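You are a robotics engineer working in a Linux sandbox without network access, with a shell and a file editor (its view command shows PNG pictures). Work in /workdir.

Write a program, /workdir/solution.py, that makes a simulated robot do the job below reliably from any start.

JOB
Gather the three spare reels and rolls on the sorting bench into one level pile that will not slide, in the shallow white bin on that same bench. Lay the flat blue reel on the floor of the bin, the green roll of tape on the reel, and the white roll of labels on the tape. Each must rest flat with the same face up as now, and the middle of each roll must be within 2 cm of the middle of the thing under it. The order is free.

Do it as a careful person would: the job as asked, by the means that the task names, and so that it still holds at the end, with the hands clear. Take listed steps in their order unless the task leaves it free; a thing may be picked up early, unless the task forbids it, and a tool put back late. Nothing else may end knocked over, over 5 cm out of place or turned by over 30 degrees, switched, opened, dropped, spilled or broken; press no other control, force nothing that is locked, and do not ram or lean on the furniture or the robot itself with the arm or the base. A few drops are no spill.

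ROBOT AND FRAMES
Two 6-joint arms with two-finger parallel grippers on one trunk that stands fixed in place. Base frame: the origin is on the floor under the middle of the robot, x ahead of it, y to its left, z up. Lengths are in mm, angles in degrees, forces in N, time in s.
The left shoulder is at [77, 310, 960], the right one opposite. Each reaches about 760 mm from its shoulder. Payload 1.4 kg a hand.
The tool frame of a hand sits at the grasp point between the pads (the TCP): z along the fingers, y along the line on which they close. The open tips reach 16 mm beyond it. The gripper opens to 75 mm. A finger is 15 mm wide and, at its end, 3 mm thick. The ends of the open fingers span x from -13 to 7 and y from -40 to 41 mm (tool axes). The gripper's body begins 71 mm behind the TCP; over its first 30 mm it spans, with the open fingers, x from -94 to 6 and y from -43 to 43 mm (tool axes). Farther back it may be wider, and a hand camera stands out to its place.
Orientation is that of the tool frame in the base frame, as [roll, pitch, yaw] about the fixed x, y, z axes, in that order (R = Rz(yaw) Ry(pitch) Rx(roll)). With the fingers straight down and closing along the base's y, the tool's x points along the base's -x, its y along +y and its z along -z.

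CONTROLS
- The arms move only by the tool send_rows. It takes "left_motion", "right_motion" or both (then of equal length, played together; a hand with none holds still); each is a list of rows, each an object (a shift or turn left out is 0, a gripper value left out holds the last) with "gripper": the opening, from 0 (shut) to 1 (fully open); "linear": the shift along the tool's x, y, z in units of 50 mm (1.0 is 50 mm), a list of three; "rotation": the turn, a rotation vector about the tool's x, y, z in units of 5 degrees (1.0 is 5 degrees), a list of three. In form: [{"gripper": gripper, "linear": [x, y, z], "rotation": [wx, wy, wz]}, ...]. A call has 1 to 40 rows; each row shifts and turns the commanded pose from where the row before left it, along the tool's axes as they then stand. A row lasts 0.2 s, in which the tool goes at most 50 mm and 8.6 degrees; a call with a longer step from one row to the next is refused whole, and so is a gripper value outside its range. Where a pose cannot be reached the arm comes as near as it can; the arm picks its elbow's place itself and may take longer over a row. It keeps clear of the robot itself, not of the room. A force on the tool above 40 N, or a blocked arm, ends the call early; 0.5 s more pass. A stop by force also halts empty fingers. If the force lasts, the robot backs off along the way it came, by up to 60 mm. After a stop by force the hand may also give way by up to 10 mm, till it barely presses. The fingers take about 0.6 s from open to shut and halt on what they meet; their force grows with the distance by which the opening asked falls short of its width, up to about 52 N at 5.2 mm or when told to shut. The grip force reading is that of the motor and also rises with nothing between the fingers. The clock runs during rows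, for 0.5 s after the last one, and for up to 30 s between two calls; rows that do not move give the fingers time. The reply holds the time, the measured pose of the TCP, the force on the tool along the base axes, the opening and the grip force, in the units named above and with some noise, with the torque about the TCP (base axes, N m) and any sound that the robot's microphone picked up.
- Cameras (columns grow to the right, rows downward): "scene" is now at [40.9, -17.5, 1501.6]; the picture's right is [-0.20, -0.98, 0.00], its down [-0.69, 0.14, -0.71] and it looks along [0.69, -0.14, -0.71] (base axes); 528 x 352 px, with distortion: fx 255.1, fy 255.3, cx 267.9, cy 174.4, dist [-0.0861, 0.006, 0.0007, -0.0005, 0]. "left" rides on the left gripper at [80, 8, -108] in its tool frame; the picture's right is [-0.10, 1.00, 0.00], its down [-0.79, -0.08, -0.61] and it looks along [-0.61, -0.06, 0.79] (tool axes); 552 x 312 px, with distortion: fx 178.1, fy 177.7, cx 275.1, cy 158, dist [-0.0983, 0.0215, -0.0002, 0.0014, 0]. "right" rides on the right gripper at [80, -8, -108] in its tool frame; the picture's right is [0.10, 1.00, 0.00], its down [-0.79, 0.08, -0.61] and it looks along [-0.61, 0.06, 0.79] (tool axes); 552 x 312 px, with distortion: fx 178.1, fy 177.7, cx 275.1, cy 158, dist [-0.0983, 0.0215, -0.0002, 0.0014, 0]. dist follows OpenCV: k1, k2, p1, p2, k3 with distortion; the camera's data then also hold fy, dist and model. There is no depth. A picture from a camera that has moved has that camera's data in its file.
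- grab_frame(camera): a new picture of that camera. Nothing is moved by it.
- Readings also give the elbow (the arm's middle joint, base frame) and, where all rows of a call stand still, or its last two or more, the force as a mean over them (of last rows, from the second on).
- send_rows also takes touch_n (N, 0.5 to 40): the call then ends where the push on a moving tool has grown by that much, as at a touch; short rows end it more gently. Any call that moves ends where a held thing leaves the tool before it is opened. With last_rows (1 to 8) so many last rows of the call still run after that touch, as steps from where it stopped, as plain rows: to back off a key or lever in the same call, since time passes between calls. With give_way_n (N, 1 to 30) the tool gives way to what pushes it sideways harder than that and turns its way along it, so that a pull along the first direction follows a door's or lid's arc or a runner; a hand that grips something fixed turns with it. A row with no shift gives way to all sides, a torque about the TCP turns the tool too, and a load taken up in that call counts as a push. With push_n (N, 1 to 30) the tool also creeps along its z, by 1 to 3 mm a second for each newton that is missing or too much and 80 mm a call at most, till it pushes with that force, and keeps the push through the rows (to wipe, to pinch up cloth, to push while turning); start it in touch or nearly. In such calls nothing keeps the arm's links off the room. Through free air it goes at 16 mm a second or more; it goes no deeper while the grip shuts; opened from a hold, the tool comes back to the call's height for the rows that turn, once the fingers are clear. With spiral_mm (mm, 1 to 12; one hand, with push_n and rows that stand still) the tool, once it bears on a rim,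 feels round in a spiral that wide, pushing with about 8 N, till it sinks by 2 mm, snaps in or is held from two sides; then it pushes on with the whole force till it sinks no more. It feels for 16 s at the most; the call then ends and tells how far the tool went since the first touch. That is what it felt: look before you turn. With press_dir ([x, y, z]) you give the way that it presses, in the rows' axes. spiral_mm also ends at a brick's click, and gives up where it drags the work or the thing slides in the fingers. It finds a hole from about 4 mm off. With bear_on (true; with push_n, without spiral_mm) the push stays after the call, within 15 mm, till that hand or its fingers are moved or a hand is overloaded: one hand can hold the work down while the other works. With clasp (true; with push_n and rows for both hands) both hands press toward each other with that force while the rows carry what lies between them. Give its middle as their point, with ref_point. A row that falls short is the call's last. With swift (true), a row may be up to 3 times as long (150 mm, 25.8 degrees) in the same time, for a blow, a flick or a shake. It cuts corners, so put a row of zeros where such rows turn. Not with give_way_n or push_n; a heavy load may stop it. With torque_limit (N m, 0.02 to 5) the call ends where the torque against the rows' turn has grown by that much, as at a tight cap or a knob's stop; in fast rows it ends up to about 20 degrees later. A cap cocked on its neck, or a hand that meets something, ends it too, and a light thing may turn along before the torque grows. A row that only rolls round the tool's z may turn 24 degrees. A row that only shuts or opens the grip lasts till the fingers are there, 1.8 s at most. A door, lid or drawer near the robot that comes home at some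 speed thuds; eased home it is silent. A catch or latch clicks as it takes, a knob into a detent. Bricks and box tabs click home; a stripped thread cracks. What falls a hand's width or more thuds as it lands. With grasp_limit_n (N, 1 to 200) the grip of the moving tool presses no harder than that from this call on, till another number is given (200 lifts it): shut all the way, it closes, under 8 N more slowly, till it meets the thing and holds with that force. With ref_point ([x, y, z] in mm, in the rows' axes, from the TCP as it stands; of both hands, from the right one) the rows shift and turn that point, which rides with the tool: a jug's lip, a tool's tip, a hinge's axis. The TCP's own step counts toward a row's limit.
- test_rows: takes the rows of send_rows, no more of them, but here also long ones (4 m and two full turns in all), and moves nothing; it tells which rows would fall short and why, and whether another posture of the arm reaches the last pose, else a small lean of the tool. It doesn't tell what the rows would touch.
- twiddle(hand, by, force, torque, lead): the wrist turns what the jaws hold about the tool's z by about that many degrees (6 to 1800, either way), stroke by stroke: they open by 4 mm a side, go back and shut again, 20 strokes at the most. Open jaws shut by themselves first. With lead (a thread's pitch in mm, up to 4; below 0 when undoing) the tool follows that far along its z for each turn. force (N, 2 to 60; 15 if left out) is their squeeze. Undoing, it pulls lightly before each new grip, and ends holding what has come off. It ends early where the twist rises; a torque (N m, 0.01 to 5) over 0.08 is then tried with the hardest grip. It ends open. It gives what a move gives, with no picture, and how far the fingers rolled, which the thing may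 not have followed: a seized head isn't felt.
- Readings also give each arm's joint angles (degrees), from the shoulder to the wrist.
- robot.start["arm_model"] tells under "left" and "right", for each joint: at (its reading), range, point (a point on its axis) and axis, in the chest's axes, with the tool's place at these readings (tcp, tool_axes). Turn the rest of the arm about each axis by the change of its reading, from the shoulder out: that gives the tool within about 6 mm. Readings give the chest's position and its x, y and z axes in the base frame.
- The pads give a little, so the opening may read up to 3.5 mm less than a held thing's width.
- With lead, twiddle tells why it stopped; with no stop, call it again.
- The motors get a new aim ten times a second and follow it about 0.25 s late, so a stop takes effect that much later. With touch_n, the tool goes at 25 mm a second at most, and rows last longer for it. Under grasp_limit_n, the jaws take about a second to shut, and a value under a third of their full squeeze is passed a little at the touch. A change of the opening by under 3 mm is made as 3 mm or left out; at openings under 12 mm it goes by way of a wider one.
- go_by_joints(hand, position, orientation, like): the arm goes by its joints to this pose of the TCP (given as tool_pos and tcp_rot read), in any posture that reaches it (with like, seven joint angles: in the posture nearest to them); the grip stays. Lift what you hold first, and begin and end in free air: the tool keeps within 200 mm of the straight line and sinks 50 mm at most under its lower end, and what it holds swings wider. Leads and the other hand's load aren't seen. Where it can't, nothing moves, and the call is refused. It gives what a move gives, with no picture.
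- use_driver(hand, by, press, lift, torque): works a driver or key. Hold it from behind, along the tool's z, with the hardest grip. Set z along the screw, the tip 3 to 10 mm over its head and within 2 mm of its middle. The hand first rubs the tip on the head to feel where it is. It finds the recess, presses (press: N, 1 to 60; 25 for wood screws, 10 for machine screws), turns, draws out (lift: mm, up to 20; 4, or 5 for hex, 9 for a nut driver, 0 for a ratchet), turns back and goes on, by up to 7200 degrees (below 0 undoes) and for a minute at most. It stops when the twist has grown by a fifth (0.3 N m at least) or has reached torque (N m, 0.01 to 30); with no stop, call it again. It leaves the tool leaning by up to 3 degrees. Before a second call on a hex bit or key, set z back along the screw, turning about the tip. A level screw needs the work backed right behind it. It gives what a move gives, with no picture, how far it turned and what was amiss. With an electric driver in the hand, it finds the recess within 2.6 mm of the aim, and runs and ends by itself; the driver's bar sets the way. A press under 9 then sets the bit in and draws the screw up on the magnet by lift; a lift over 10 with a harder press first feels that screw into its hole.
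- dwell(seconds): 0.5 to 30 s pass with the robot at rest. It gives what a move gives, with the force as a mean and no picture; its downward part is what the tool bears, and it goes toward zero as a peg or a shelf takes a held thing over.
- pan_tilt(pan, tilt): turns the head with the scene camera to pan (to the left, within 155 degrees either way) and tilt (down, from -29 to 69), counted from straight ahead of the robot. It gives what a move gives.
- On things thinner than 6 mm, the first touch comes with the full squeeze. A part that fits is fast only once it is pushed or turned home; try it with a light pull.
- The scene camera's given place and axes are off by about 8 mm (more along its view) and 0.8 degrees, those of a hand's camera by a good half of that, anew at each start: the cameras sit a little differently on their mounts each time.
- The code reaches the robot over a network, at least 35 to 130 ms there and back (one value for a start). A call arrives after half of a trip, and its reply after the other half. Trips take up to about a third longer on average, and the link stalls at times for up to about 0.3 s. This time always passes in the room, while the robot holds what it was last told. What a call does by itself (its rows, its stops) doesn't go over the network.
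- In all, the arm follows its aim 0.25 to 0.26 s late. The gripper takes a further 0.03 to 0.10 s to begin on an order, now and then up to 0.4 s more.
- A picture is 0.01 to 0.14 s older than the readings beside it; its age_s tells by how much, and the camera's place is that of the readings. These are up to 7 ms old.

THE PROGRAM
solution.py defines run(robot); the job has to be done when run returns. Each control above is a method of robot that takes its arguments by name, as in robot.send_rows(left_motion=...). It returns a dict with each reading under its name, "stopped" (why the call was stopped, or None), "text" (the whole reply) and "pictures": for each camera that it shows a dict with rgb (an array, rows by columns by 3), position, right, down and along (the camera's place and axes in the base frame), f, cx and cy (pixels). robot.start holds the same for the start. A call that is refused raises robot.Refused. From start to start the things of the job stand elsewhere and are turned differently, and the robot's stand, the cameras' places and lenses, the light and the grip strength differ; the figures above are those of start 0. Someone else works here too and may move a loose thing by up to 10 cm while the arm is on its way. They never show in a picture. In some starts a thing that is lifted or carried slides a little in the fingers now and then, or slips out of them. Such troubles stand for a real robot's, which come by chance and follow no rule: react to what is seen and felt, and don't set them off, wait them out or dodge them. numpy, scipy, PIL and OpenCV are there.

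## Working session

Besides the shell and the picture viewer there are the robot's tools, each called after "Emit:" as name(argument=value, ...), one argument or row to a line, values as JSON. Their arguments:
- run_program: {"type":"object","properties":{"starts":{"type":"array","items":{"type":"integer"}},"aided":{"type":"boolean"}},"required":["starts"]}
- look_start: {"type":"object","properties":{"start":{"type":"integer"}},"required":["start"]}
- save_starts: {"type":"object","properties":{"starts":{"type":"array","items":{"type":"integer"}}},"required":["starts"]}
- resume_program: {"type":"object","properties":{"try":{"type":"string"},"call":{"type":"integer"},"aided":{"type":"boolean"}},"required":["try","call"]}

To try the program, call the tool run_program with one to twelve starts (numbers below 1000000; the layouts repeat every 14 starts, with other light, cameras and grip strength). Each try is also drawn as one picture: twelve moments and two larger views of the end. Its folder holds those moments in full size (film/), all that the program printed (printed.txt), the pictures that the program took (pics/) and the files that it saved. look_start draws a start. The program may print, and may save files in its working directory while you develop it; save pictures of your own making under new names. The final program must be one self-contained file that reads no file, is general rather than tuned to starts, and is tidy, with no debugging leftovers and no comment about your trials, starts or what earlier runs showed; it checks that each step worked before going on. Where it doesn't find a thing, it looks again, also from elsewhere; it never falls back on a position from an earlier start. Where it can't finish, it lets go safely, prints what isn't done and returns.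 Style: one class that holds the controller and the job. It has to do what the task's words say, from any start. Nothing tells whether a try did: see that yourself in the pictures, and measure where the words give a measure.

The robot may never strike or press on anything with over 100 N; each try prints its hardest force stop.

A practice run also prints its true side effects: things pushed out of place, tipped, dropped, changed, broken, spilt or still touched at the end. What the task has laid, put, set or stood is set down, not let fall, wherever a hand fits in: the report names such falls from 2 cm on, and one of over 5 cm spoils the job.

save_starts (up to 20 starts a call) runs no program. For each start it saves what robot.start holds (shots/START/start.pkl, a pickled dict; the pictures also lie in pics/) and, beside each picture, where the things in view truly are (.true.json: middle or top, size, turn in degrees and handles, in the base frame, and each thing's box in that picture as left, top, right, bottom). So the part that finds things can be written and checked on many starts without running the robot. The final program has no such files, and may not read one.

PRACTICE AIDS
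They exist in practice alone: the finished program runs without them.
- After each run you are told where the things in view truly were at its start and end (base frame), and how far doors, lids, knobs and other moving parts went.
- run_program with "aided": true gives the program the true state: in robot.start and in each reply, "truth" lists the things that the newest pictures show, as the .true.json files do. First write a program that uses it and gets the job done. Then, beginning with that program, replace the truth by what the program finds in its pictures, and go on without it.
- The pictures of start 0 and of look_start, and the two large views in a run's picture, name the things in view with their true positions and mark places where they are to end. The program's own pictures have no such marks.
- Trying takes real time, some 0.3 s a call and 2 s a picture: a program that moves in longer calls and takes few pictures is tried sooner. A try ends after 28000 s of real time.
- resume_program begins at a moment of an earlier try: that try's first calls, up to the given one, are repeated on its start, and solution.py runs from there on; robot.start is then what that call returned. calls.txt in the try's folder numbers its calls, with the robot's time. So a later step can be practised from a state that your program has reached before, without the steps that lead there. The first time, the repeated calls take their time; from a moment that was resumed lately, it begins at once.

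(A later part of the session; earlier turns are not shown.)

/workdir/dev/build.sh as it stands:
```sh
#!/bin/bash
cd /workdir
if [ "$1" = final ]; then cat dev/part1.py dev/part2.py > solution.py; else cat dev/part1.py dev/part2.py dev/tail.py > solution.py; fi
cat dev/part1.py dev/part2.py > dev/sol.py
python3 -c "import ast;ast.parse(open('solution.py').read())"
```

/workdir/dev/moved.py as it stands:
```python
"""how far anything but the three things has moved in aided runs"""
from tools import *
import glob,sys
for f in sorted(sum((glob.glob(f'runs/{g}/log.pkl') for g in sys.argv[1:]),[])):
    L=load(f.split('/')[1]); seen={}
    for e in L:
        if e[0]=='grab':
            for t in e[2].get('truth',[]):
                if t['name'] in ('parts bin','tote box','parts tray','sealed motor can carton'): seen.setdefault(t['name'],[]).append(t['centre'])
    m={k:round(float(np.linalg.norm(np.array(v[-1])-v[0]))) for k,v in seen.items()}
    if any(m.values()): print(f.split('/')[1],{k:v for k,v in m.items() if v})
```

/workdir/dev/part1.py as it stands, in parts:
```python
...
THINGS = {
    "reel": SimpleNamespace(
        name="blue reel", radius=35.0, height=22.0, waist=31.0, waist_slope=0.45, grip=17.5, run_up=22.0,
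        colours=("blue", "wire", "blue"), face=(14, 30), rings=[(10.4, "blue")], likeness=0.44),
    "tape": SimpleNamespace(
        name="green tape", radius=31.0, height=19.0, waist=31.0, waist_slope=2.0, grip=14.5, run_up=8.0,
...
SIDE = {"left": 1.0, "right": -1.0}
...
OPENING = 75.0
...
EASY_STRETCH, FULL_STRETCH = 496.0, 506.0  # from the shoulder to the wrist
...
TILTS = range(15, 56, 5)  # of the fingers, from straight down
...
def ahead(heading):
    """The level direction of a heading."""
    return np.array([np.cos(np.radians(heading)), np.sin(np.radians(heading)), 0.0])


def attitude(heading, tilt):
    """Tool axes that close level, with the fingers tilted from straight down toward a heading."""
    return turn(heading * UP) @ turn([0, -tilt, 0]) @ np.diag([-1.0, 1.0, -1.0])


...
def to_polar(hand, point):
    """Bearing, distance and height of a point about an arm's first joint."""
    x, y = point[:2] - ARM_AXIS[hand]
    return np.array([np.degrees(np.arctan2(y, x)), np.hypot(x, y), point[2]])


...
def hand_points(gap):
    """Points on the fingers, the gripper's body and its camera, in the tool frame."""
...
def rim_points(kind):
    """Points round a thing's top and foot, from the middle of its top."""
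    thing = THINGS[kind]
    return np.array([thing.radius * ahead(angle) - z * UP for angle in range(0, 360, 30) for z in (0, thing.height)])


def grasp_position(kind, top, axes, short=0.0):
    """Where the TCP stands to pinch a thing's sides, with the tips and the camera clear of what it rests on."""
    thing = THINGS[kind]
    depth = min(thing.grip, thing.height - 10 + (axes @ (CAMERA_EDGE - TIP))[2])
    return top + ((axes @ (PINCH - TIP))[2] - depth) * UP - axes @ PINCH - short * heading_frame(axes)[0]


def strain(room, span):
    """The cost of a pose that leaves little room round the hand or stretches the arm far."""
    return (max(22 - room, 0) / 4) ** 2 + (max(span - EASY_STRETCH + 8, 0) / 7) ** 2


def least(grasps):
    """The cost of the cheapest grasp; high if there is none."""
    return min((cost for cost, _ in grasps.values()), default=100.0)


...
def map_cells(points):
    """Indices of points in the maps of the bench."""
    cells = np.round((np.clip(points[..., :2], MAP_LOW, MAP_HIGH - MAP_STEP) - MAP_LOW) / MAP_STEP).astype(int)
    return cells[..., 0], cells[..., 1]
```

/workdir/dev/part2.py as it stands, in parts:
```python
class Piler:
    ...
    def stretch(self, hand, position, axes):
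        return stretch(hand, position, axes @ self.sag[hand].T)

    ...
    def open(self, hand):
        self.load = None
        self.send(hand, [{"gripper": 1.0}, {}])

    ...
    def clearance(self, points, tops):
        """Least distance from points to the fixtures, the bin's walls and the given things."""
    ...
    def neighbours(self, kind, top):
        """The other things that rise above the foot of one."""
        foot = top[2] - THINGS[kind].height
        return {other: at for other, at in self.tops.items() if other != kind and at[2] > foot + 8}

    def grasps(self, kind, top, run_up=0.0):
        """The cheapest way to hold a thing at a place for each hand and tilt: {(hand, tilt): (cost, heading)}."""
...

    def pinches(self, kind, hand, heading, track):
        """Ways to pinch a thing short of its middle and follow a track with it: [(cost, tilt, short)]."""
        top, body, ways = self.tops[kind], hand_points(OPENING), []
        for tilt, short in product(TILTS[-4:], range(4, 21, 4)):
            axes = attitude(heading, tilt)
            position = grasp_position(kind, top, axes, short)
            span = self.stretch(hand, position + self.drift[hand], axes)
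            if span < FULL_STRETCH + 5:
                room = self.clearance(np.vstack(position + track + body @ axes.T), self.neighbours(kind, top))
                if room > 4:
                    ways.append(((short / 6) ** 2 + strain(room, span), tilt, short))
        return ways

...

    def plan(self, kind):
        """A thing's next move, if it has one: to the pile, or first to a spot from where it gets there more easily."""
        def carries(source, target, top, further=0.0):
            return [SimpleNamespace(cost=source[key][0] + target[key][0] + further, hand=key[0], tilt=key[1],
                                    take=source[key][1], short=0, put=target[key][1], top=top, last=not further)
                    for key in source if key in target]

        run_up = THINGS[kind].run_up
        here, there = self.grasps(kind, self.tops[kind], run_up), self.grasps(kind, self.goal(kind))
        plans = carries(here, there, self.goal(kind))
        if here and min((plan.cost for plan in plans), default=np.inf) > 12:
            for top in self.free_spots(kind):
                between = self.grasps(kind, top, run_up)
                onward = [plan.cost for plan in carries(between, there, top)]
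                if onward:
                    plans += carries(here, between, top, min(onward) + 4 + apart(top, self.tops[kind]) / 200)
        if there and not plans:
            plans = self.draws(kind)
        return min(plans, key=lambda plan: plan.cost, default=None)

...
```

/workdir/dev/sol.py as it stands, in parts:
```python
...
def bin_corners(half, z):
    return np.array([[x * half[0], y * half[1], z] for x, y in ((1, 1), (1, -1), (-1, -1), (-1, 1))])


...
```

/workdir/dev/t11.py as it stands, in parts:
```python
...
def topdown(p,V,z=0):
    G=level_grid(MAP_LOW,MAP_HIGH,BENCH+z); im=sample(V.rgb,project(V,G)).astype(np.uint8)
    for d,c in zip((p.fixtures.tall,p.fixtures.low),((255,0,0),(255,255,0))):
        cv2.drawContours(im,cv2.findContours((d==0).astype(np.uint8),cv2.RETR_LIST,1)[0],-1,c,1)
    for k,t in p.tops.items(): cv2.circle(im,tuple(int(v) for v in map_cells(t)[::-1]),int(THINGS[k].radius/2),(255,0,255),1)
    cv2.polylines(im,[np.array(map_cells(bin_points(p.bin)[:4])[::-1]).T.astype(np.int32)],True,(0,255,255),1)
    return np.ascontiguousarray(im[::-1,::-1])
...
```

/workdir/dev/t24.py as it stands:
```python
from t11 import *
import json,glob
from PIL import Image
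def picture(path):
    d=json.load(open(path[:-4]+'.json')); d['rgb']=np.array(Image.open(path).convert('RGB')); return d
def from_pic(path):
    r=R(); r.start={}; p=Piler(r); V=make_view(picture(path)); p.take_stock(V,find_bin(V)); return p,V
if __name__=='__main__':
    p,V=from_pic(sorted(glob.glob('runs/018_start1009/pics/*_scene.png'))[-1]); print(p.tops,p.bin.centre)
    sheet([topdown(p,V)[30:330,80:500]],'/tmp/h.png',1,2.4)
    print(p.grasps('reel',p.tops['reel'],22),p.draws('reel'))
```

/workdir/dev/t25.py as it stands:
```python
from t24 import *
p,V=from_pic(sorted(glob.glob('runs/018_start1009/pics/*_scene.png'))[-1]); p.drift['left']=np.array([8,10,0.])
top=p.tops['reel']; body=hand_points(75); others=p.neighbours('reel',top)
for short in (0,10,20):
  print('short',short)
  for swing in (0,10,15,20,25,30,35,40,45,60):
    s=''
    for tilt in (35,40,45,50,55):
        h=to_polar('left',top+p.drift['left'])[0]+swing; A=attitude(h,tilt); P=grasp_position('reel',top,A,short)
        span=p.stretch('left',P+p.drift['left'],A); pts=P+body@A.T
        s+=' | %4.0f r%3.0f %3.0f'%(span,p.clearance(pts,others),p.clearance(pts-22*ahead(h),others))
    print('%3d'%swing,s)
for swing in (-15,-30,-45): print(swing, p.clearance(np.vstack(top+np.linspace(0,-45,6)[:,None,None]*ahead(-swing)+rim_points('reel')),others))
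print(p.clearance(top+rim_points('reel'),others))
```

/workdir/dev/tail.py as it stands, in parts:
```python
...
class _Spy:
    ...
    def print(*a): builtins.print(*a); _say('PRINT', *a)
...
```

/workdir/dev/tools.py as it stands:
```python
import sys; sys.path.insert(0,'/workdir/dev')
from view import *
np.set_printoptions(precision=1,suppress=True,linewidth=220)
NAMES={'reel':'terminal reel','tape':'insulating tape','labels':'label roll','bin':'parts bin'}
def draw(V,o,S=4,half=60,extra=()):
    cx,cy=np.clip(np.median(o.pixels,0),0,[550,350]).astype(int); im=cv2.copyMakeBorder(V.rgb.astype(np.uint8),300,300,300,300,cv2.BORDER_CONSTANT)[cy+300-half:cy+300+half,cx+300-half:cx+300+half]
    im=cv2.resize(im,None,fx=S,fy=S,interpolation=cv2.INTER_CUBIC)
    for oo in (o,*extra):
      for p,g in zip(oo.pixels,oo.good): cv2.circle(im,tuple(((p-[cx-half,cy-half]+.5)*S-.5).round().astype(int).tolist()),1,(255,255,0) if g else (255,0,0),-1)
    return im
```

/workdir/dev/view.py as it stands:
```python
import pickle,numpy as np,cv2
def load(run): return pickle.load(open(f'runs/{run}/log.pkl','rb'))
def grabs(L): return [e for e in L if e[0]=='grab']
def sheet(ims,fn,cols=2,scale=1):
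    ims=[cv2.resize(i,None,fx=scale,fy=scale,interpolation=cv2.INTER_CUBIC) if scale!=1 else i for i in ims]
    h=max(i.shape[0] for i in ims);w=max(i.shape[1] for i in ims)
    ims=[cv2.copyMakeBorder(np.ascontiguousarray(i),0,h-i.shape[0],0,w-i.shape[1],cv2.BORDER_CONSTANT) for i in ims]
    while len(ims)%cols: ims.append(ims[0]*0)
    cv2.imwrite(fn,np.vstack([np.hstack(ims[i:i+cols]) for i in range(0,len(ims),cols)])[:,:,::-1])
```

```bash
cd /workdir; sed -n 120,260p runs/019_start1009/trace.txt | cut -c1-200; python3 dev/moved.py '019_*'
```

```text
    settle left [698.4 250.1 862.5] R(h37 t55.0 r0.0) (6, 2.5, 8)
      #26 t101.6 l 4 rows -> [696.3 250.1 847.7] F [ 7.3 -1.   0. ] gap 74.9 0.0 
      #27 t102.6 l 2 rows -> [707.2 249.  891.7] F [-3.8  0.5  1.8] gap 74.9 0.1 
      #28 t103.9 l 4 rows -> [689.8 251.9 842.9] F [0.7 0.1 0.5] gap 74.9 0.0 
      #29 t105.1 l 3 rows -> [693.2 250.9 843.1] F [ 9.1 -1.2 -1.1] gap 74.9 0.2 
      #30 t106.3 l 3 rows -> [701.3 249.5 873.4] F [ 0.7  0.4 -1.4] gap 74.9 0.0 
    track left reel [723.8 269.3 833.1]
      #31 PIC 10 left reel[715. 266. 831.] t0 tape[480. 179. 829.] t0 labels[ 637. -314.  842.] t0 bin[510. -44. 845.] t0
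      fit reel q0.56 [728.8 267.6 835.3] moved [ 5.  -1.7  2.2] n [-0.8  0.2]
      => [728.2 267.8 835. ]
    settle left [702.9 248.5 839.4] R(h37 t55.0 r0.0) (5, 1.0, 3)
      #32 t107.7 l 4 rows -> [705.9 248.2 851.8] F [-2.3  0.7  0.3] gap 74.9 0.1 
      #33 t108.7 l 2 rows -> [704.3 247.8 841.8] F [-1.4  1.3  1.4] gap 74.9 0.0 
      #34 t109.7 l 2 rows -> [699.1 249.9 830.6] F [-16.4   4.7  -0.1] gap 74.9 0.1 
      #35 t110.7 l 2 rows -> [702.  248.7 834.2] F [3.  0.3 0. ] gap 74.9 0.0 
      #36 t111.6 l 2 rows -> [700.3 248.5 831.7] F [-5.7  1.3 -2. ] gap 74.9 0.0 
    track left reel [728.2 267.8 835. ]
      #37 PIC 11 left reel[715. 266. 831.] t0 tape[480. 179. 829.] t0 labels[ 637. -314.  842.] t0 bin[510. -44. 845.] t0
      fit reel q0.54 [725.9 268.  834.2] moved [-2.4  0.3 -0.8] n [-0.   0.1]
      => [725.9 268.  834.2]
    settle left [700.5 248.7 838.6] R(h37 t55.0 r0.0) (5, 1.0, 3)
      #38 t112.7 l 2 rows -> [702.4 248.5 840.4] F [-0.8 -0.2 -1.8] gap 74.9 0.0 
      #39 t113.6 l 2 rows -> [701.9 247.6 841.3] F [ 0.   0.3 -1.1] gap 74.9 0.1 
      #40 t114.6 l 2 rows -> [701.2 248.3 840.8] F [ 1.4  0.2 -0.9] gap 74.9 0.1 
    track left reel [725.9 268.  834.2]
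      #41 PIC 12 left reel[715. 266. 831.] t0 tape[480. 179. 829.] t0 labels[ 637. -314.  842.] t0 bin[510. -44. 845.] t0
      fit reel q0.72 [730.6 271.1 831.2] moved [ 4.7  3.1 -3. ] n [1.7 1.4]
      => [730.8 271.3 832.6]
    settle left [710.3 255.7 837. ] R(h37 t55.0 r0.0) (3.5, 1.5, 3)
      #42 t115.4 l 2 rows -> [704.8 250.6 839.6] F [ 9.  -2.5 -2.4] gap 74.9 0.0  left hand out of reach, approached as far as the arm can
      #43 t116.2 l 2 rows -> [704.7 254.3 833.4] F [ 4.2 -0.5 -2.7] gap 74.9 0.2  left hand out of reach, approached as far as the arm can
      #44 t116.9 l 2 rows -> [710.  253.7 841.6] F [ 2.7 -1.4 -0.5] gap 74.9 0.0  left hand out of reach, approached as far as the arm can
      #45 t117.7 l 2 rows -> [712.3 254.6 852.2] F [-5.9 -0.1  1. ] gap 74.9 0.1  left hand out of reach, approached as far as the arm can
      #46 t118.6 l 3 rows -> [705.1 255.  839.6] F [ 0.6 -1.7  0.4] gap 74.9 0.0  left hand out of reach, approached as far as the arm can
    track left reel [730.8 271.3 832.6]
      #47 PIC 13 left reel[715. 266. 831.] t0 tape[480. 179. 829.] t0 labels[ 637. -314.  842.] t0 bin[510. -44. 845.] t0
      fit reel q0.60 [732.2 276.5 829.1] moved [ 1.3  5.2 -3.5] n [0.9 1.4]
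      => [732.3 276.7 830.1]
    settle left [711.8 261.1 834.4] R(h37 t55.0 r0.0) (3.5, 1.5, 3)
      #48 t119.5 l 2 rows -> [703.8 256.1 835.6] F [ 1.4 -1.2  0.5] gap 74.9 0.1  left hand out of reach, approached as far as the arm can
      #49 t120.2 l 2 rows -> [699.1 257.3 819.7] F [ 4.3 -0.5 -2.8] gap 74.9 0.1  left hand out of reach, approached as far as the arm can
      #50 t121.0 l 3 rows -> [709.7 257.1 849.2] F [-4.2 -0.4  2.1] gap 74.9 0.0  left hand out of reach, approached as far as the arm can
      #51 t121.7 l 3 rows -> [702.4 258.4 834.4] F [-4.1  0.   1.7] gap 74.9 0.0  left hand out of reach, approached as far as the arm can
      #52 t122.5 l 2 rows -> [709.2 259.  849.2] F [-5.4  0.4  2. ] gap 74.9 0.1  left hand out of reach, approached as far as the arm can
    track left reel [732.3 276.7 830.1]
      #53 PIC 14 left reel[715. 267. 831.] t0 tape[480. 179. 829.] t0 labels[ 637. -314.  842.] t0 bin[510. -44. 845.] t0
      fit reel q0.27 [734.3 277.4 826.6] moved [ 2.   0.7 -3.5] n [ 0.1 -0.3]
      => [732.3 276.7 830.1]
    settle left [711.8 261.1 834.4] R(h37 t55.0 r0.0) (3.5, 1.5, 3)
      #54 t123.3 l 3 rows -> [698.1 262.  814.6] F [ 3.3 -1.  -2.8] gap 74.9 0.0  left hand out of reach, approached as far as the arm can
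      #55 t124.1 l 3 rows -> [705.  261.3 831.3] F [-3.6 -0.2 -0.3] gap 74.9 0.1  left hand out of reach, approached as far as the arm can
      #56 t124.8 l 2 rows -> [711.5 260.1 852.2] F [-5.1 -0.9  2.8] gap 74.9 0.0  left hand out of reach, approached as far as the arm can
      #57 t125.6 l 3 rows -> [700.6 262.1 825.5] F [ 0.9  0.  -0.7] gap 74.9 0.0  left hand out of reach, approached as far as the arm can
      #58 t126.3 l 2 rows -> [708.5 260.6 842.8] F [-3.8 -0.4  1. ] gap 74.9 0.1  left hand out of reach, approached as far as the arm can
    track left reel [732.3 276.7 830.1]
      #59 PIC 15 left reel[715. 267. 831.] t0 tape[480. 179. 829.] t0 labels[ 637. -314.  842.] t0 bin[510. -44. 845.] t0
      fit reel q0.26 [733.1 275.8 827.7] moved [ 0.8 -0.9 -2.4] n [ 0.  -0.2]
      => [732.3 276.7 830.1]
    #60 t127.8 l 2 rows -> [702.  262.4 827.1] F [ 0.5  0.  -0.6] gap 67.6 20.7 
  #61 t130.5 l 11 rows -> [633.7 213.8 828.5] F [-0.2  1.3 -1.2] gap 67.6 20.8 
  #62 t131.7 l 2 rows -> [632.5 212.5 828.2] F [-0.7  0.9 -1.2] gap 74.9 0.1 
  rise left 863.2
    #63 t132.8 l 3 rows -> [631.8 212.  858.2] F [ 0.5 -0.5 -1.8] gap 74.9 0.1 
  inspect reel {cost=31.9 hand=left tilt=55 take=37.2 short=16 top=[635.5 201.6 842. ]} [649.4 213.6 829.9] 37.2
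    look_from_above left reel [649.4 213.6 829.9] 37.2 55
      travel left [597.8 174.3 954.3] R(h37 t55.0 r0.0)
        rise left 874.2
          #64 t133.8 l 2 rows -> [631.2 212.1 873.5] F [-1.2  1.2 -2. ] gap 74.9 0.1 
        #65 t135.3 l 5 rows -> [599.1 171.2 955.4] F [ 1.1 -0.6 -1. ] gap 74.9 0.2 
      #66 PIC 16 left reel[640. 221. 831.] t0 tape[480. 179. 829.] t0 labels[ 637. -314.  842.] t0 bin[510. -44. 845.] t0
      fit 74.9 q0.62 [ 6.8 -1.7 -2.7] moved [ 0.8  0.3 -2.7] n [0. 0.]
      sight left view reel [649.4 213.6 829.9] 45.0
        near reel q0.79 [649.5 233.  840. ] n [-1.9 -2.7]
        => [645.6 227.4 835.6]
      => (view, [645.6 227.4 835.6])
    => [631.7 215.5 847.7]
choose_site
approach reel
  plan reel
    => {cost=12.8 hand=left tilt=40 take=22.9 short=0 put=-81.5 top=[504.5 -51.  845. ] last=True}
  park right
  look_from_above left reel [645.6 227.4 829.9] 22.9 40
    travel left [601.7 208.8 934.2] R(h23 t40.0 r0.0)
      rise left 955.4
      #67 t137.8 l 7 rows -> [600.2 208.5 942.5] F [-3.4  0.2 -1.1] gap 74.9 0.1 
    #68 PIC 17 left reel[640. 221. 831.] t0 tape[480. 179. 829.] t0 labels[ 637. -314.  842.] t0 bin[510. -44. 845.] t0
    fit 74.9 q0.90 [ 6.8 -1.7 -2.7] moved [-1.2  0.3  1.3] n [0. 0.]
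    sight left view reel [645.6 227.4 829.9] 45.0
      near reel q0.86 [644.7 226.6 833.1] n [0.6 0.3]
      => [645.8 227.1 833.7]
    => (view, [645.8 227.1 833.7])
  plan reel
    => {cost=13.0 hand=left tilt=40 take=22.9 short=0 put=-81.5 top=[504.5 -51.  845. ] last=True}
  => ({cost=13.0 hand=left tilt=40 take=22.9 short=0 put=-81.5 top=[504.5 -51.  845. ] last=True}, [645.8 227.1 833.7])
carry reel {cost=13.0 hand=left tilt=40 take=22.9 short=0 put=-81.5 top=[504.5 -51.  845. ] last=True} [645.8 227.1 833.7]
  pick reel {cost=13.0 hand=left tilt=40 take=22.9 short=0 put=-81.5 top=[504.5 -51.  845. ] last=True} [645.8 227.1 833.7]
    travel left [618.5 215.5 877.9] R(h23 t40.0 r0.0)
      rise left 942.5
      #69 t139.7 l 4 rows -> [619.9 215.4 887.1] F [ 0.6 -1.4  1.4] gap 74.9 0.0 
    #70 PIC 18 left reel[640. 221. 831.] t0 tape[480. 179. 829.] t0 labels[ 637. -314.  842.] t0 bin[510. -44. 845.] t0
    sight left view reel [645.8 227.1 833.7] 25.0
      near reel q0.74 [645.5 226.  833. ] n [-2.4 -0.6]
      => [643.2 225.4 831.9]
    settle left [615.8 213.9 856.1] R(h23 t40.0 r0.0) (6, 2.5, 8)
      #71 t141.1 l 4 rows -> [613.2 215.4 847.2] F [ 4.9 -1.5  0.5] gap 74.9 0.0 
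      #72 t142.1 l 2 rows -> [613.2 214.2 848.6] F [-3.   1.6 -1.5] gap 74.9 0.1 
    track left reel [643.2 225.4 831.9]
      #73 PIC 19 left reel[640. 221. 831.] t0 tape[480. 179. 829.] t0 labels[ 637. -314.  842.] t0 bin[510. -44. 845.] t0
      fit reel q0.53 [645.4 223.5 832.5] moved [ 2.2 -1.9  0.7] n [0.7 0.2]
      => [645.6 223.6 833. ]
    settle left [618.3 212.  857.2] R(h23 t40.0 r0.0) (6, 2.5, 8)
      #74 t143.1 l 2 rows -> [620.4 212.1 864.2] F [-4.4  2.4 -0.6] gap 74.9 0.0 
    track left reel [645.6 223.6 833. ]
      #75 PIC 20 left reel[640. 221. 831.] t0 tape[480. 179. 829.] t0 labels[ 637. -314.  842.] t0 bin[510. -44. 845.] t0
      fit reel q0.71 [645.6 223.4 832.5] moved [-0.1 -0.2 -0.4] n [1.  0.4]
      => [646.1 223.7 833.1]
    settle left [618.8 212.1 832.3] R(h23 t40.0 r0.0) (5, 1.0, 3)
      #76 t144.5 l 4 rows -> [620.9 210.3 841.9] F [-4.9  1.4  0.7] gap 74.9 0.1 
      #77 t145.5 l 2 rows -> [619.9 211.2 834.1] F [-4.6  0.2  1.1] gap 74.9 0.0 
      #78 t146.4 l 2 rows -> [619.8 211.4 834. ] F [-0.9  0.   2.2] gap 74.9 0.0 
      #79 t147.4 l 2 rows -> [618.7 211.2 831.5] F [-3.8  1.1  1.1] gap 74.9 0.0 
    track left reel [646.1 223.7 833.1]
      #80 PIC 21 left reel[640. 221. 831.] t0 tape[480. 179. 829.] t0 labels[ 637. -314.  842.] t0 bin[510. -44. 845.] t0
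      fit reel q0.56 [644.2 226.2 834. ] moved [-2.   2.5  0.9] n [-0.   0.1]
      => [644.2 226.2 834. ]
    settle left [616.8 214.6 833.3] R(h23 t40.0 r0.0) (5, 1.0, 3)
      #81 t148.4 l 2 rows -> [618.6 211.6 830.2] F [ 3.2 -2.9  2.1] gap 74.9 0.0 
      #82 t149.4 l 2 rows -> [617.8 211.7 829. ] F [ 7.5 -3.1  0.1] gap 74.9 0.0 
      #83 t150.3 l 2 rows -> [617.8 211.9 829.1] F [ 0.8 -1.8 -1.4] gap 74.9 0.0 
      #84 t151.3 l 2 rows -> [616.  212.1 829.9] F [ 1.5 -1.8 -2.3] gap 74.9 0.0 
      #85 t152.3 l 2 rows -> [615.7 212.3 830.1] F [ 3.9 -3.2 -3.2] gap 74.9 0.1 
    track left reel [644.2 226.2 834. ]
      #86 PIC 22 left reel[640. 221. 831.] t0 tape[480. 179. 829.] t0 labels[ 637. -314.  842.] t0 bin[510. -44. 845.] t0
      fit reel q0.56 [644.2 227.7 834.7] moved [0.  1.5 0.7] n [-0.4 -0. ]
      => [644.2 227.7 834.5]
    settle left [616.8 216.2 833.8] R(h23 t40.0 r0.0) (5, 1.0, 3)
      #87 t153.3 l 2 rows -> [615.4 212.9 830.4] F [ 7.9 -3.4 -2.8] gap 74.9 0.0 
      #88 t154.2 l 2 rows -> [614.6 214.5 833.4] F [ 7.3 -3.4 -2.3] gap 74.9 0.1 
    track left reel [644.2 227.7 834.5]
      #89 PIC 23 left reel[640. 221. 831.] t0 tape[480. 179. 829.] t0 labels[ 637. -314.  842.] t0 bin[510. -44. 845.] t0
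      fit reel q0.58 [644.8 227.5 834.4] moved [ 0.6 -0.2 -0.1] n [ 0.4 -0.3]
019_start1009 {'parts tray': 33}
```

View /workdir/runs/019_start1009/film.png

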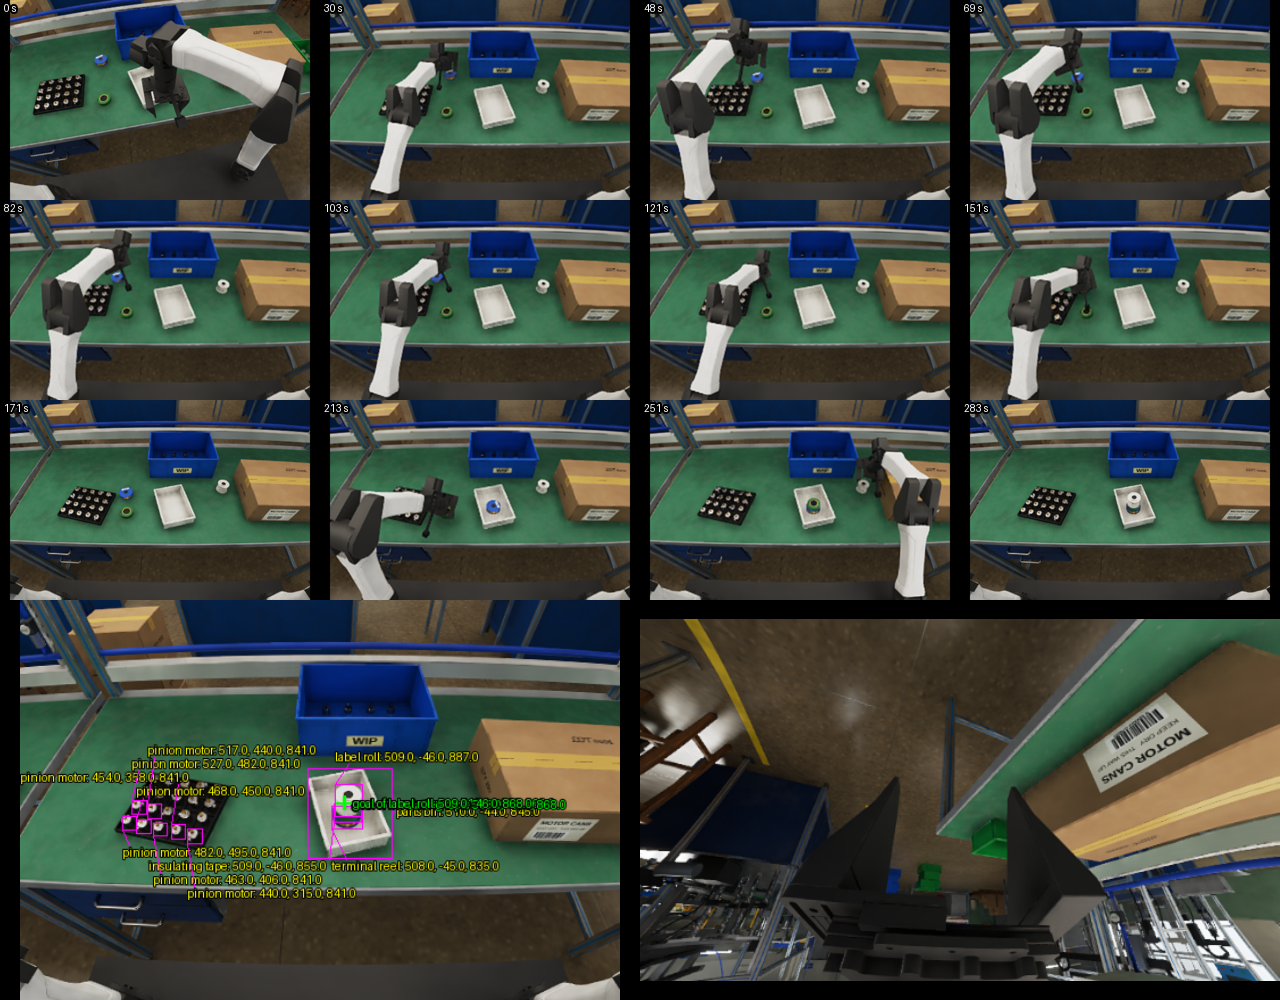

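```bash
cd /workdir; cat dev/tools.py | head -50; cat dev/t11.py; cat > dev/t29.py <<'E'
from tools import *
import sys
L=load(sys.argv[1])
for e in L:
    if e[0]=='grab':
        T={t['name']:t for t in e[2].get('truth',[])}
        ms=[np.array(t['centre']) for t in e[2].get('truth',[]) if t['name'].startswith('pinion')]
        t=T.get('parts tray')
        print(e[5],e[1],t and (t['centre'],t['yaw'],t['size']),len(ms))
        if e[5]>30: break
E
python3 dev/t29.py 019_start1009
```

```text
import sys; sys.path.insert(0,'/workdir/dev')
from view import *
np.set_printoptions(precision=1,suppress=True,linewidth=220)
NAMES={'reel':'terminal reel','tape':'insulating tape','labels':'label roll','bin':'parts bin'}
def draw(V,o,S=4,half=60,extra=()):
    cx,cy=np.clip(np.median(o.pixels,0),0,[550,350]).astype(int); im=cv2.copyMakeBorder(V.rgb.astype(np.uint8),300,300,300,300,cv2.BORDER_CONSTANT)[cy+300-half:cy+300+half,cx+300-half:cx+300+half]
    im=cv2.resize(im,None,fx=S,fy=S,interpolation=cv2.INTER_CUBIC)
    for oo in (o,*extra):
      for p,g in zip(oo.pixels,oo.good): cv2.circle(im,tuple(((p-[cx-half,cy-half]+.5)*S-.5).round().astype(int).tolist()),1,(255,255,0) if g else (255,0,0),-1)
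    return im
from tools import *; from sol import *
import sys,time
class R: pass
def surveyed(run,i=0):
    L=load(run); g=[e for e in grabs(L) if e[1]=='scene'][i]; r=R(); r.start=g[3]; p=Piler(r); p.park=lambda h:None; V=make_view(g[2]['pictures']['scene']); 
    p.take_stock(V,find_bin(V)); return p,V
def topdown(p,V,z=0):
    G=level_grid(MAP_LOW,MAP_HIGH,BENCH+z); im=sample(V.rgb,project(V,G)).astype(np.uint8)
    for d,c in zip((p.fixtures.tall,p.fixtures.low),((255,0,0),(255,255,0))):
        cv2.drawContours(im,cv2.findContours((d==0).astype(np.uint8),cv2.RETR_LIST,1)[0],-1,c,1)
    for k,t in p.tops.items(): cv2.circle(im,tuple(int(v) for v in map_cells(t)[::-1]),int(THINGS[k].radius/2),(255,0,255),1)
    cv2.polylines(im,[np.array(map_cells(bin_points(p.bin)[:4])[::-1]).T.astype(np.int32)],True,(0,255,255),1)
    return np.ascontiguousarray(im[::-1,::-1])
if __name__=='__main__':
    T=[]
    for run in sys.argv[1:]:
        p,V=surveyed(run); T.append(topdown(p,V)[40:340,100:650])
    sheet(T,'/tmp/h.png',2,1.7)
1 scene None 3
2 left ([560.0, 400.0, 828.0], -90.0, [238.0, 192.0, 16.0]) 11
3 left ([560.0, 400.0, 828.0], -90.0, [238.0, 192.0, 16.0]) 11
4 left ([560.0, 400.0, 828.0], -90.0, [238.0, 192.0, 16.0]) 11
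5 scene None 3
6 left ([560.0, 400.0, 828.0], -90.0, [238.0, 192.0, 16.0]) 11
7 scene None 3
8 left ([560.0, 400.0, 828.0], -90.0, [238.0, 192.0, 16.0]) 11
9 left ([560.0, 400.0, 828.0], -90.0, [238.0, 192.0, 16.0]) 11
10 left ([560.0, 400.0, 828.0], -90.0, [238.0, 192.0, 16.0]) 11
11 left ([560.0, 400.0, 828.0], -90.0, [238.0, 192.0, 16.0]) 11
12 left ([560.0, 400.0, 828.0], -90.0, [238.0, 192.0, 16.0]) 11
13 left ([560.0, 400.0, 828.0], -90.0, [238.0, 192.0, 16.0]) 11
14 left ([560.0, 400.0, 828.0], -90.0, [238.0, 192.0, 16.0]) 11
15 left ([560.0, 400.0, 828.0], -90.0, [238.0, 192.0, 16.0]) 11
16 left ([531.0, 385.0, 828.0], -102.0, [238.0, 192.0, 16.0]) 11
17 left ([531.0, 385.0, 828.0], -102.0, [238.0, 192.0, 16.0]) 11
18 left ([531.0, 385.0, 828.0], -102.0, [238.0, 192.0, 16.0]) 11
19 left ([531.0, 385.0, 828.0], -102.0, [238.0, 192.0, 16.0]) 11
20 left ([531.0, 385.0, 828.0], -102.0, [238.0, 192.0, 16.0]) 11
21 left ([531.0, 385.0, 828.0], -102.0, [238.0, 192.0, 16.0]) 11
22 left ([530.0, 386.0, 828.0], -103.0, [238.0, 192.0, 16.0]) 11
23 left ([530.0, 387.0, 828.0], -103.0, [238.0, 192.0, 16.0]) 11
24 left ([529.0, 390.0, 828.0], -102.0, [238.0, 192.0, 16.0]) 11
25 scene None 6
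26 left ([529.0, 390.0, 828.0], -102.0, [238.0, 192.0, 16.0]) 11
27 left ([529.0, 390.0, 828.0], -102.0, [238.0, 192.0, 16.0]) 11
28 left ([529.0, 390.0, 828.0], -102.0, [238.0, 192.0, 16.0]) 11
29 left ([529.0, 390.0, 828.0], -102.0, [238.0, 192.0, 16.0]) 11
30 left ([529.0, 390.0, 828.0], -102.0, [238.0, 192.0, 16.0]) 11
31 left ([529.0, 390.0, 828.0], -102.0, [238.0, 192.0, 16.0]) 10
```

```bash
cd /workdir; cp dev/part2.py dev/part2_v6.py; cp dev/part1.py dev/part1_v6.py; python3 - <<'E'
s=open('dev/part2.py').read()
a=s.index('    def pinches(self'); b=s.index('    def plan(self')
new='''    def pinches(self, kind):
        """Ways to pinch a far thing short of its middle."""
        top, body, ways = self.tops[kind], hand_points(OPENING), []
        for hand, swing, tilt, short in product(SIDE, range(-60, 61, 10), TILTS[-4:], range(4, 21, 4)):
            heading = to_polar(hand, top + self.drift[hand])[0] + swing
            axes = attitude(heading, tilt)
            position = grasp_position(kind, top, axes, short)
            span = self.stretch(hand, position + self.drift[hand], axes)
            if span < FULL_STRETCH + 5:
                ways.append(SimpleNamespace(hand=hand, take=heading, tilt=tilt, short=short, span=span,
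                                            points=position + body @ axes.T, cost=(short / 6) ** 2 + (swing / 30) ** 2))
        return ways

    def draws(self, kind):
        """Plans that draw a thing over the bench to where it can be lifted."""
        top, pinches, plans = self.tops[kind], self.pinches(kind), []
        others = self.neighbours(kind, top)
        for course, length in product(range(-90, 91, 15), (45, 65, 90)):
            track = np.linspace(0, -length, 7)[:, None, None] * ahead(course)
            end, swept = top + track[-1, 0], np.vstack(top + track[1:] + rim_points(kind))
            if self.fixtures.edge[map_cells(end)] < 50 or self.clearance(swept, others) < 8:
                continue
            onward = least(self.grasps(kind, end, THINGS[kind].run_up))
            for pinch in (pinch for pinch in pinches if abs(course - pinch.take) < 40):
                room = self.clearance(np.vstack(track + pinch.points), others)
                if room > 8:
                    cost = pinch.cost + strain(room, pinch.span) + ((course - pinch.take) / 25) ** 2 + onward
                    plans.append(SimpleNamespace(cost=cost, hand=pinch.hand, take=pinch.take, tilt=pinch.tilt,
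                                                 short=pinch.short, top=end))
        return plans

'''
open('dev/part2.py','w').write(s[:a]+new+s[b:])
E
dev/build.sh; cat > dev/t30.py <<'E'
from t24 import *
p,V=from_pic(sorted(glob.glob('runs/018_start1009/pics/*_scene.png'))[-1])
for d in ([8,10,0.],[14,12,0.],[17,18,0.]):
    p.drift['left']=np.array(d); t=time.time(); P=sorted(p.draws('reel'),key=lambda x:x.cost); print(d,len(P),time.time()-t, p.tops['reel'])
    for q in P[:5]:
        top=p.tops['reel']; A=attitude(q.take,q.tilt); pos=grasp_position('reel',top,A,q.short); pts=pos+hand_points(75)@A.T
        o=p.neighbours('reel',top); sh=q.top-top
        print('  cost %.1f take %.0f tilt %d short %d'%(q.cost,q.take,q.tilt,q.short),q.top,'course %.0f'%np.degrees(np.arctan2(-sh[1],-sh[0])),'span %.0f'%p.stretch('left',pos+p.drift['left'],A),'room',np.array([p.clearance(pts+sh*f,o) for f in np.linspace(0,1,7)]))
p.drift['left']=np.zeros(3)
sheet([topdown(p,V)[30:330,80:500]],'/tmp/h.png',1,2.4)
E
python3 dev/t30.py
```

```text
[8, 10, 0.0] 0 0.751457691192627 [707.  255.9 842. ]
[14, 12, 0.0] 0 0.6779141426086426 [707.  255.9 842. ]
[17, 18, 0.0] 0 0.685060977935791 [707.  255.9 842. ]
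```

```bash
cd /workdir; python3 dev/t25.py; cat > dev/t31.py <<'E'
from t24 import *
p,V=from_pic(sorted(glob.glob('runs/018_start1009/pics/*_scene.png'))[-1])
im=topdown(p,V)[::-1,::-1].copy()
off=np.array([-8,-10,0.])
c=np.array([560,400,828.])+off+bin_corners(np.array([96,119]),0)
cv2.polylines(im,[np.array(map_cells(c)[::-1]).T.astype(np.int32)],True,(255,255,255),1)
sheet([np.ascontiguousarray(im[::-1,::-1])[60:280,60:320]],'/tmp/h.png',1,4)
E
python3 dev/t31.py
```

```text
short 0
  0  |  inf r  7   7 |  516 r  0   0 |  495 r  0   0 |  476 r  0   0 |  458 r  0   0
 10  |  inf r 17   4 |  inf r 12   2 |  498 r  8   0 |  478 r  4   0 |  461 r  2   0
 15  |  inf r 14   3 |  inf r  9   2 |  500 r  3   0 |  481 r  0   0 |  465 r  1   0
 20  |  inf r 11   0 |  inf r  7   0 |  504 r  3   0 |  486 r  0   0 |  469 r  1   0
 25  |  inf r 10   0 |  inf r  7   0 |  510 r  3   0 |  492 r  0   0 |  476 r  1   0
 30  |  inf r 10   0 |  inf r  6   0 |  516 r  3   0 |  499 r  0   0 |  483 r  1   0
 35  |  inf r  9   2 |  inf r  6   2 |  inf r  3   3 |  507 r  0   3 |  492 r  1   4
 40  |  inf r  9   6 |  inf r  6   7 |  inf r  3   5 |  516 r  2   4 |  502 r  4   7
 45  |  inf r  8   9 |  inf r  7   7 |  inf r  6   7 |  inf r  6   9 |  514 r  6  10
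 60  |  inf r 15  17 |  inf r 15  18 |  inf r 14  17 |  inf r 13  19 |  inf r 15  20
short 10
  0  |  inf r  7   2 |  506 r  0   0 |  485 r  0   0 |  466 r  0   0 |  448 r  0   0
 10  |  inf r 10   0 |  508 r  6   0 |  488 r  3   0 |  469 r  0   0 |  451 r  1   0
 15  |  inf r  9   0 |  511 r  6   0 |  491 r  3   0 |  472 r  0   0 |  455 r  1   0
 20  |  inf r  9   0 |  515 r  6   0 |  496 r  3   0 |  477 r  0   0 |  460 r  1   0
 25  |  inf r  9   0 |  inf r  6   0 |  501 r  3   0 |  483 r  0   0 |  467 r  1   0
 30  |  inf r  6   0 |  inf r  4   2 |  508 r  2   2 |  491 r  0   2 |  475 r  0   0
 35  |  inf r  4   6 |  inf r  2   4 |  516 r  0   3 |  500 r  0   4 |  485 r  0   4
 40  |  inf r  2   7 |  inf r  2   7 |  inf r  2   8 |  510 r  4   8 |  496 r  4  10
 45  |  inf r  6  10 |  inf r  8  11 |  inf r  8  12 |  inf r  7  11 |  509 r  9  14
 60  |  inf r 14  18 |  inf r 14  19 |  inf r 14  22 |  inf r 17  23 |  inf r 18  22
short 20
  0  |  inf r  7   0 |  496 r  0   0 |  476 r  0   0 |  456 r  0   0 |  438 r  0   0
 10  |  inf r  6   0 |  499 r  4   0 |  478 r  2   0 |  459 r  0   0 |  442 r  0   0
 15  |  inf r  4   0 |  502 r  3   0 |  482 r  2   0 |  463 r  0   0 |  446 r  0   0
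 20  |  inf r  2   0 |  506 r  0   0 |  487 r  0   0 |  468 r  0   0 |  452 r  0   0
 25  |  inf r  0   0 |  511 r  0   0 |  493 r  0   0 |  475 r  0   0 |  459 r  0   0
 30  |  inf r  0   0 |  inf r  0   0 |  500 r  0   2 |  483 r  0   2 |  468 r  0   3
 35  |  inf r  0   6 |  inf r  2   6 |  509 r  2   5 |  493 r  3   4 |  478 r  3   6
 40  |  inf r  6   8 |  inf r  6   7 |  inf r  6   7 |  504 r  4   8 |  490 r  8   9
 45  |  inf r  9  10 |  inf r  7  11 |  inf r  8  13 |  inf r  9  13 |  504 r 10  15
 60  |  inf r 18  23 |  inf r 17  27 |  inf r 17  27 |  inf r 17  28 |  inf r 20  28
-15 2.0
-30 11.587599754333496
-45 24.381397247314453
32.0
```

View /tmp/h.png

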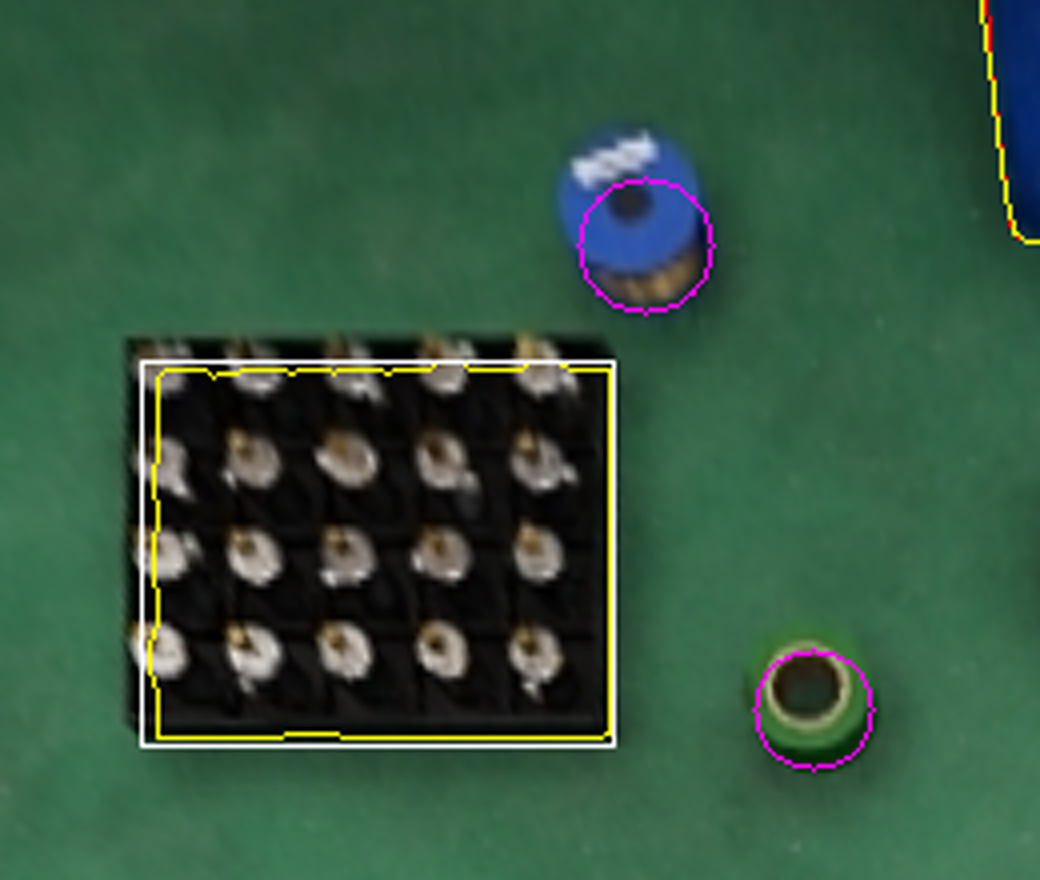

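```bash
cd /workdir; python3 - <<'E'
s=open('dev/part2.py').read()
a=s.index('    def pinches(self'); b=s.index('    def plan(self')
new='''    def pinches(self, kind):
        """Ways to pinch a far thing short of its middle."""
        top, body, ways = self.tops[kind], hand_points(OPENING), []
        for hand, swing, tilt, short in product(SIDE, range(-60, 61, 5), TILTS[-4:], range(4, 21, 4)):
            heading = to_polar(hand, top + self.drift[hand])[0] + swing
            axes = attitude(heading, tilt)
            position = grasp_position(kind, top, axes, short)
            span, points = self.stretch(hand, position + self.drift[hand], axes), position + body @ axes.T
            if span < FULL_STRETCH + 5 and self.clearance(points, self.neighbours(kind, top)) > 4:
                ways.append(SimpleNamespace(cost=(short / 6) ** 2 + (swing / 30) ** 2, hand=hand, tilt=tilt,
                                            take=heading, short=short, span=span, points=points))
        return ways

    def draws(self, kind):
        """Plans that draw a thing over the bench to where it can be lifted."""
        top, pinches, plans = self.tops[kind], self.pinches(kind), []
        others = self.neighbours(kind, top)
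        for course, length in product(range(-90, 91, 15), (45, 65, 90)):
            track = np.linspace(-15, -length, 6)[:, None, None] * ahead(course)
            end = top + track[-1, 0]
            if self.fixtures.edge[map_cells(end)] < 50 or not pinches:
                continue
            onward = least(self.grasps(kind, end, THINGS[kind].run_up))
            for pinch in (pinch for pinch in pinches if abs(course - pinch.take) < 40):
                room = self.clearance(np.vstack(track + np.vstack([pinch.points, top + rim_points(kind)])), others)
                if room > 9:
                    cost = pinch.cost + strain(room, pinch.span) + ((course - pinch.take) / 25) ** 2 + onward
                    plans.append(SimpleNamespace(cost=cost, hand=pinch.hand, tilt=pinch.tilt, take=pinch.take,
                                                 short=pinch.short, top=end))
        return plans

'''
open('dev/part2.py','w').write(s[:a]+new+s[b:])
E
dev/build.sh; python3 dev/t30.py
```

```text
[8, 10, 0.0] 68 1.3283581733703613 [707.  255.9 842. ]
  cost 16.6 take 37 tilt 55 short 12 [662.  177.9 842. ] course 60 span 495 room [ 6.  12.8 21.2 30.4 42.  33.6 22.8]
  cost 17.0 take 37 tilt 55 short 16 [662.  177.9 842. ] course 60 span 493 room [ 7.2 14.8 22.  31.6 42.8 32.  21.2]
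  cost 17.5 take 37 tilt 55 short 12 [674.5 199.6 842. ] course 60 span 495 room [ 6.  11.4 16.8 21.6 28.4 37.2 40.8]
  cost 18.0 take 37 tilt 55 short 16 [674.5 199.6 842. ] course 60 span 493 room [ 7.2 11.6 18.  24.  30.8 38.8 39.2]
  cost 19.9 take 37 tilt 55 short 12 [690.1 193.1 842. ] course 75 span 495 room [ 6.  13.2 19.6 29.  36.4 40.2 30.7]
[14, 12, 0.0] 31 1.219578504562378 [707.  255.9 842. ]
  cost 18.8 take 37 tilt 55 short 16 [662.  177.9 842. ] course 60 span 498 room [ 7.2 14.8 22.  31.6 42.3 31.5 20.7]
  cost 20.3 take 37 tilt 55 short 12 [662.  177.9 842. ] course 60 span 501 room [ 6.  11.6 21.2 30.4 42.  33.1 22.3]
  cost 20.7 take 37 tilt 55 short 12 [690.1 193.1 842. ] course 75 span 501 room [ 6.  13.2 19.6 29.  36.4 39.7 30.2]
  cost 21.2 take 37 tilt 55 short 20 [662.  177.9 842. ] course 60 span 496 room [ 8.  15.6 23.2 34.  40.7 29.9 19.1]
  cost 21.7 take 37 tilt 55 short 16 [674.5 199.6 842. ] course 60 span 498 room [ 7.2 11.6 18.4 24.  30.8 38.8 38.7]
[17, 18, 0.0] 27 1.1927976608276367 [707.  255.9 842. ]
  cost 19.9 take 38 tilt 55 short 12 [662.  177.9 842. ] course 60 span 503 room [ 7.2 13.2 21.2 30.  42.4 31.6 20.8]
  cost 20.0 take 38 tilt 55 short 16 [662.  177.9 842. ] course 60 span 501 room [ 7.2 14.8 22.  32.4 40.8 30.  19.2]
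  cost 22.2 take 38 tilt 55 short 20 [662.  177.9 842. ] course 60 span 499 room [ 8.  15.6 23.2 34.  39.2 28.4 17.6]
  cost 22.2 take 38 tilt 55 short 16 [643.3 192.2 842. ] course 45 span 501 room [ 7.2 12.  14.8 24.  33.1 34.9 37.6]
  cost 23.0 take 33 tilt 55 short 20 [662.  177.9 842. ] course 60 span 487 room [ 4.4 12.4 20.4 27.5 32.  39.4 32. ]
```

Emit:
resume_program(
  try="018_start1009",
  call=39,
  aided=true,
)

```text
start 1009: the program ran to its end; ended at 278 s after 96 calls; force stops 0; side effects: none; picture: runs/020_start1009/film.png
truly, at the start (base frame, mm): terminal reel middle [739.0, 194.0, 831.0], turned 111.0 degrees; parts bin middle [510.0, -44.0, 845.0], turned 14.0 degrees; insulating tape middle [480.0, 179.0, 829.0], turned 87.0 degrees; label roll middle [637.0, -314.0, 842.0], turned -129.0 degrees; pinion motor middle [492.0, 493.0, 841.0], turned 64.0 degrees; pinion motor middle [488.0, 446.0, 841.0], turned 158.0 degrees; pinion motor middle [492.0, 402.0, 841.0], turned 57.0 degrees; pinion motor middle [493.0, 354.0, 841.0], turned 27.0 degrees; pinion motor middle [539.0, 490.0, 841.0], turned -58.0 degrees; pinion motor middle [538.0, 446.0, 841.0], turned 46.0 degrees; pinion motor middle [488.0, 309.0, 841.0], turned 166.0 degrees; pinion motor middle [536.0, 401.0, 841.0], turned 131.0 degrees; pinion motor middle [537.0, 355.0, 841.0], turned 96.0 degrees; parts tray middle [560.0, 400.0, 828.0], turned -90.0 degrees; pinion motor middle [582.0, 491.0, 841.0], turned -145.0 degrees; pinion motor middle [583.0, 448.0, 841.0], turned 117.0 degrees
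truly, at the end (base frame, mm): terminal reel middle [736.0, 279.0, 831.0], turned 91.0 degrees; parts bin middle [510.0, -44.0, 845.0], turned 14.0 degrees; insulating tape middle [480.0, 179.0, 829.0], turned 87.0 degrees; label roll middle [637.0, -314.0, 842.0], turned -129.0 degrees; pinion motor middle [492.0, 493.0, 841.0], turned 64.0 degrees; pinion motor middle [488.0, 446.0, 841.0], turned 158.0 degrees; pinion motor middle [492.0, 402.0, 841.0], turned 57.0 degrees
Trouble: the fingers did not close on the blue reel.
Trouble: the blue reel cannot be brought to its place.
Trouble: the blue reel cannot be brought to its place.
Trouble: the blue reel cannot be brought to its place.
Trouble: the blue reel cannot be brought to its place.
Trouble: the blue reel cannot be brought to its place.
Trouble: the blue reel cannot be brought to its place.
Trouble: the blue reel cannot be brought to its place.
Trouble: the blue reel cannot be brought to its place.
Trouble: the blue reel cannot be brought to its place.
Trouble: the blue reel cannot be brought to its place.
Trouble: the blue reel cannot be brought to its place.
Not piled in the white bin: blue reel, green tape, white label roll.
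time 277.6 pics 28 calls 96
```

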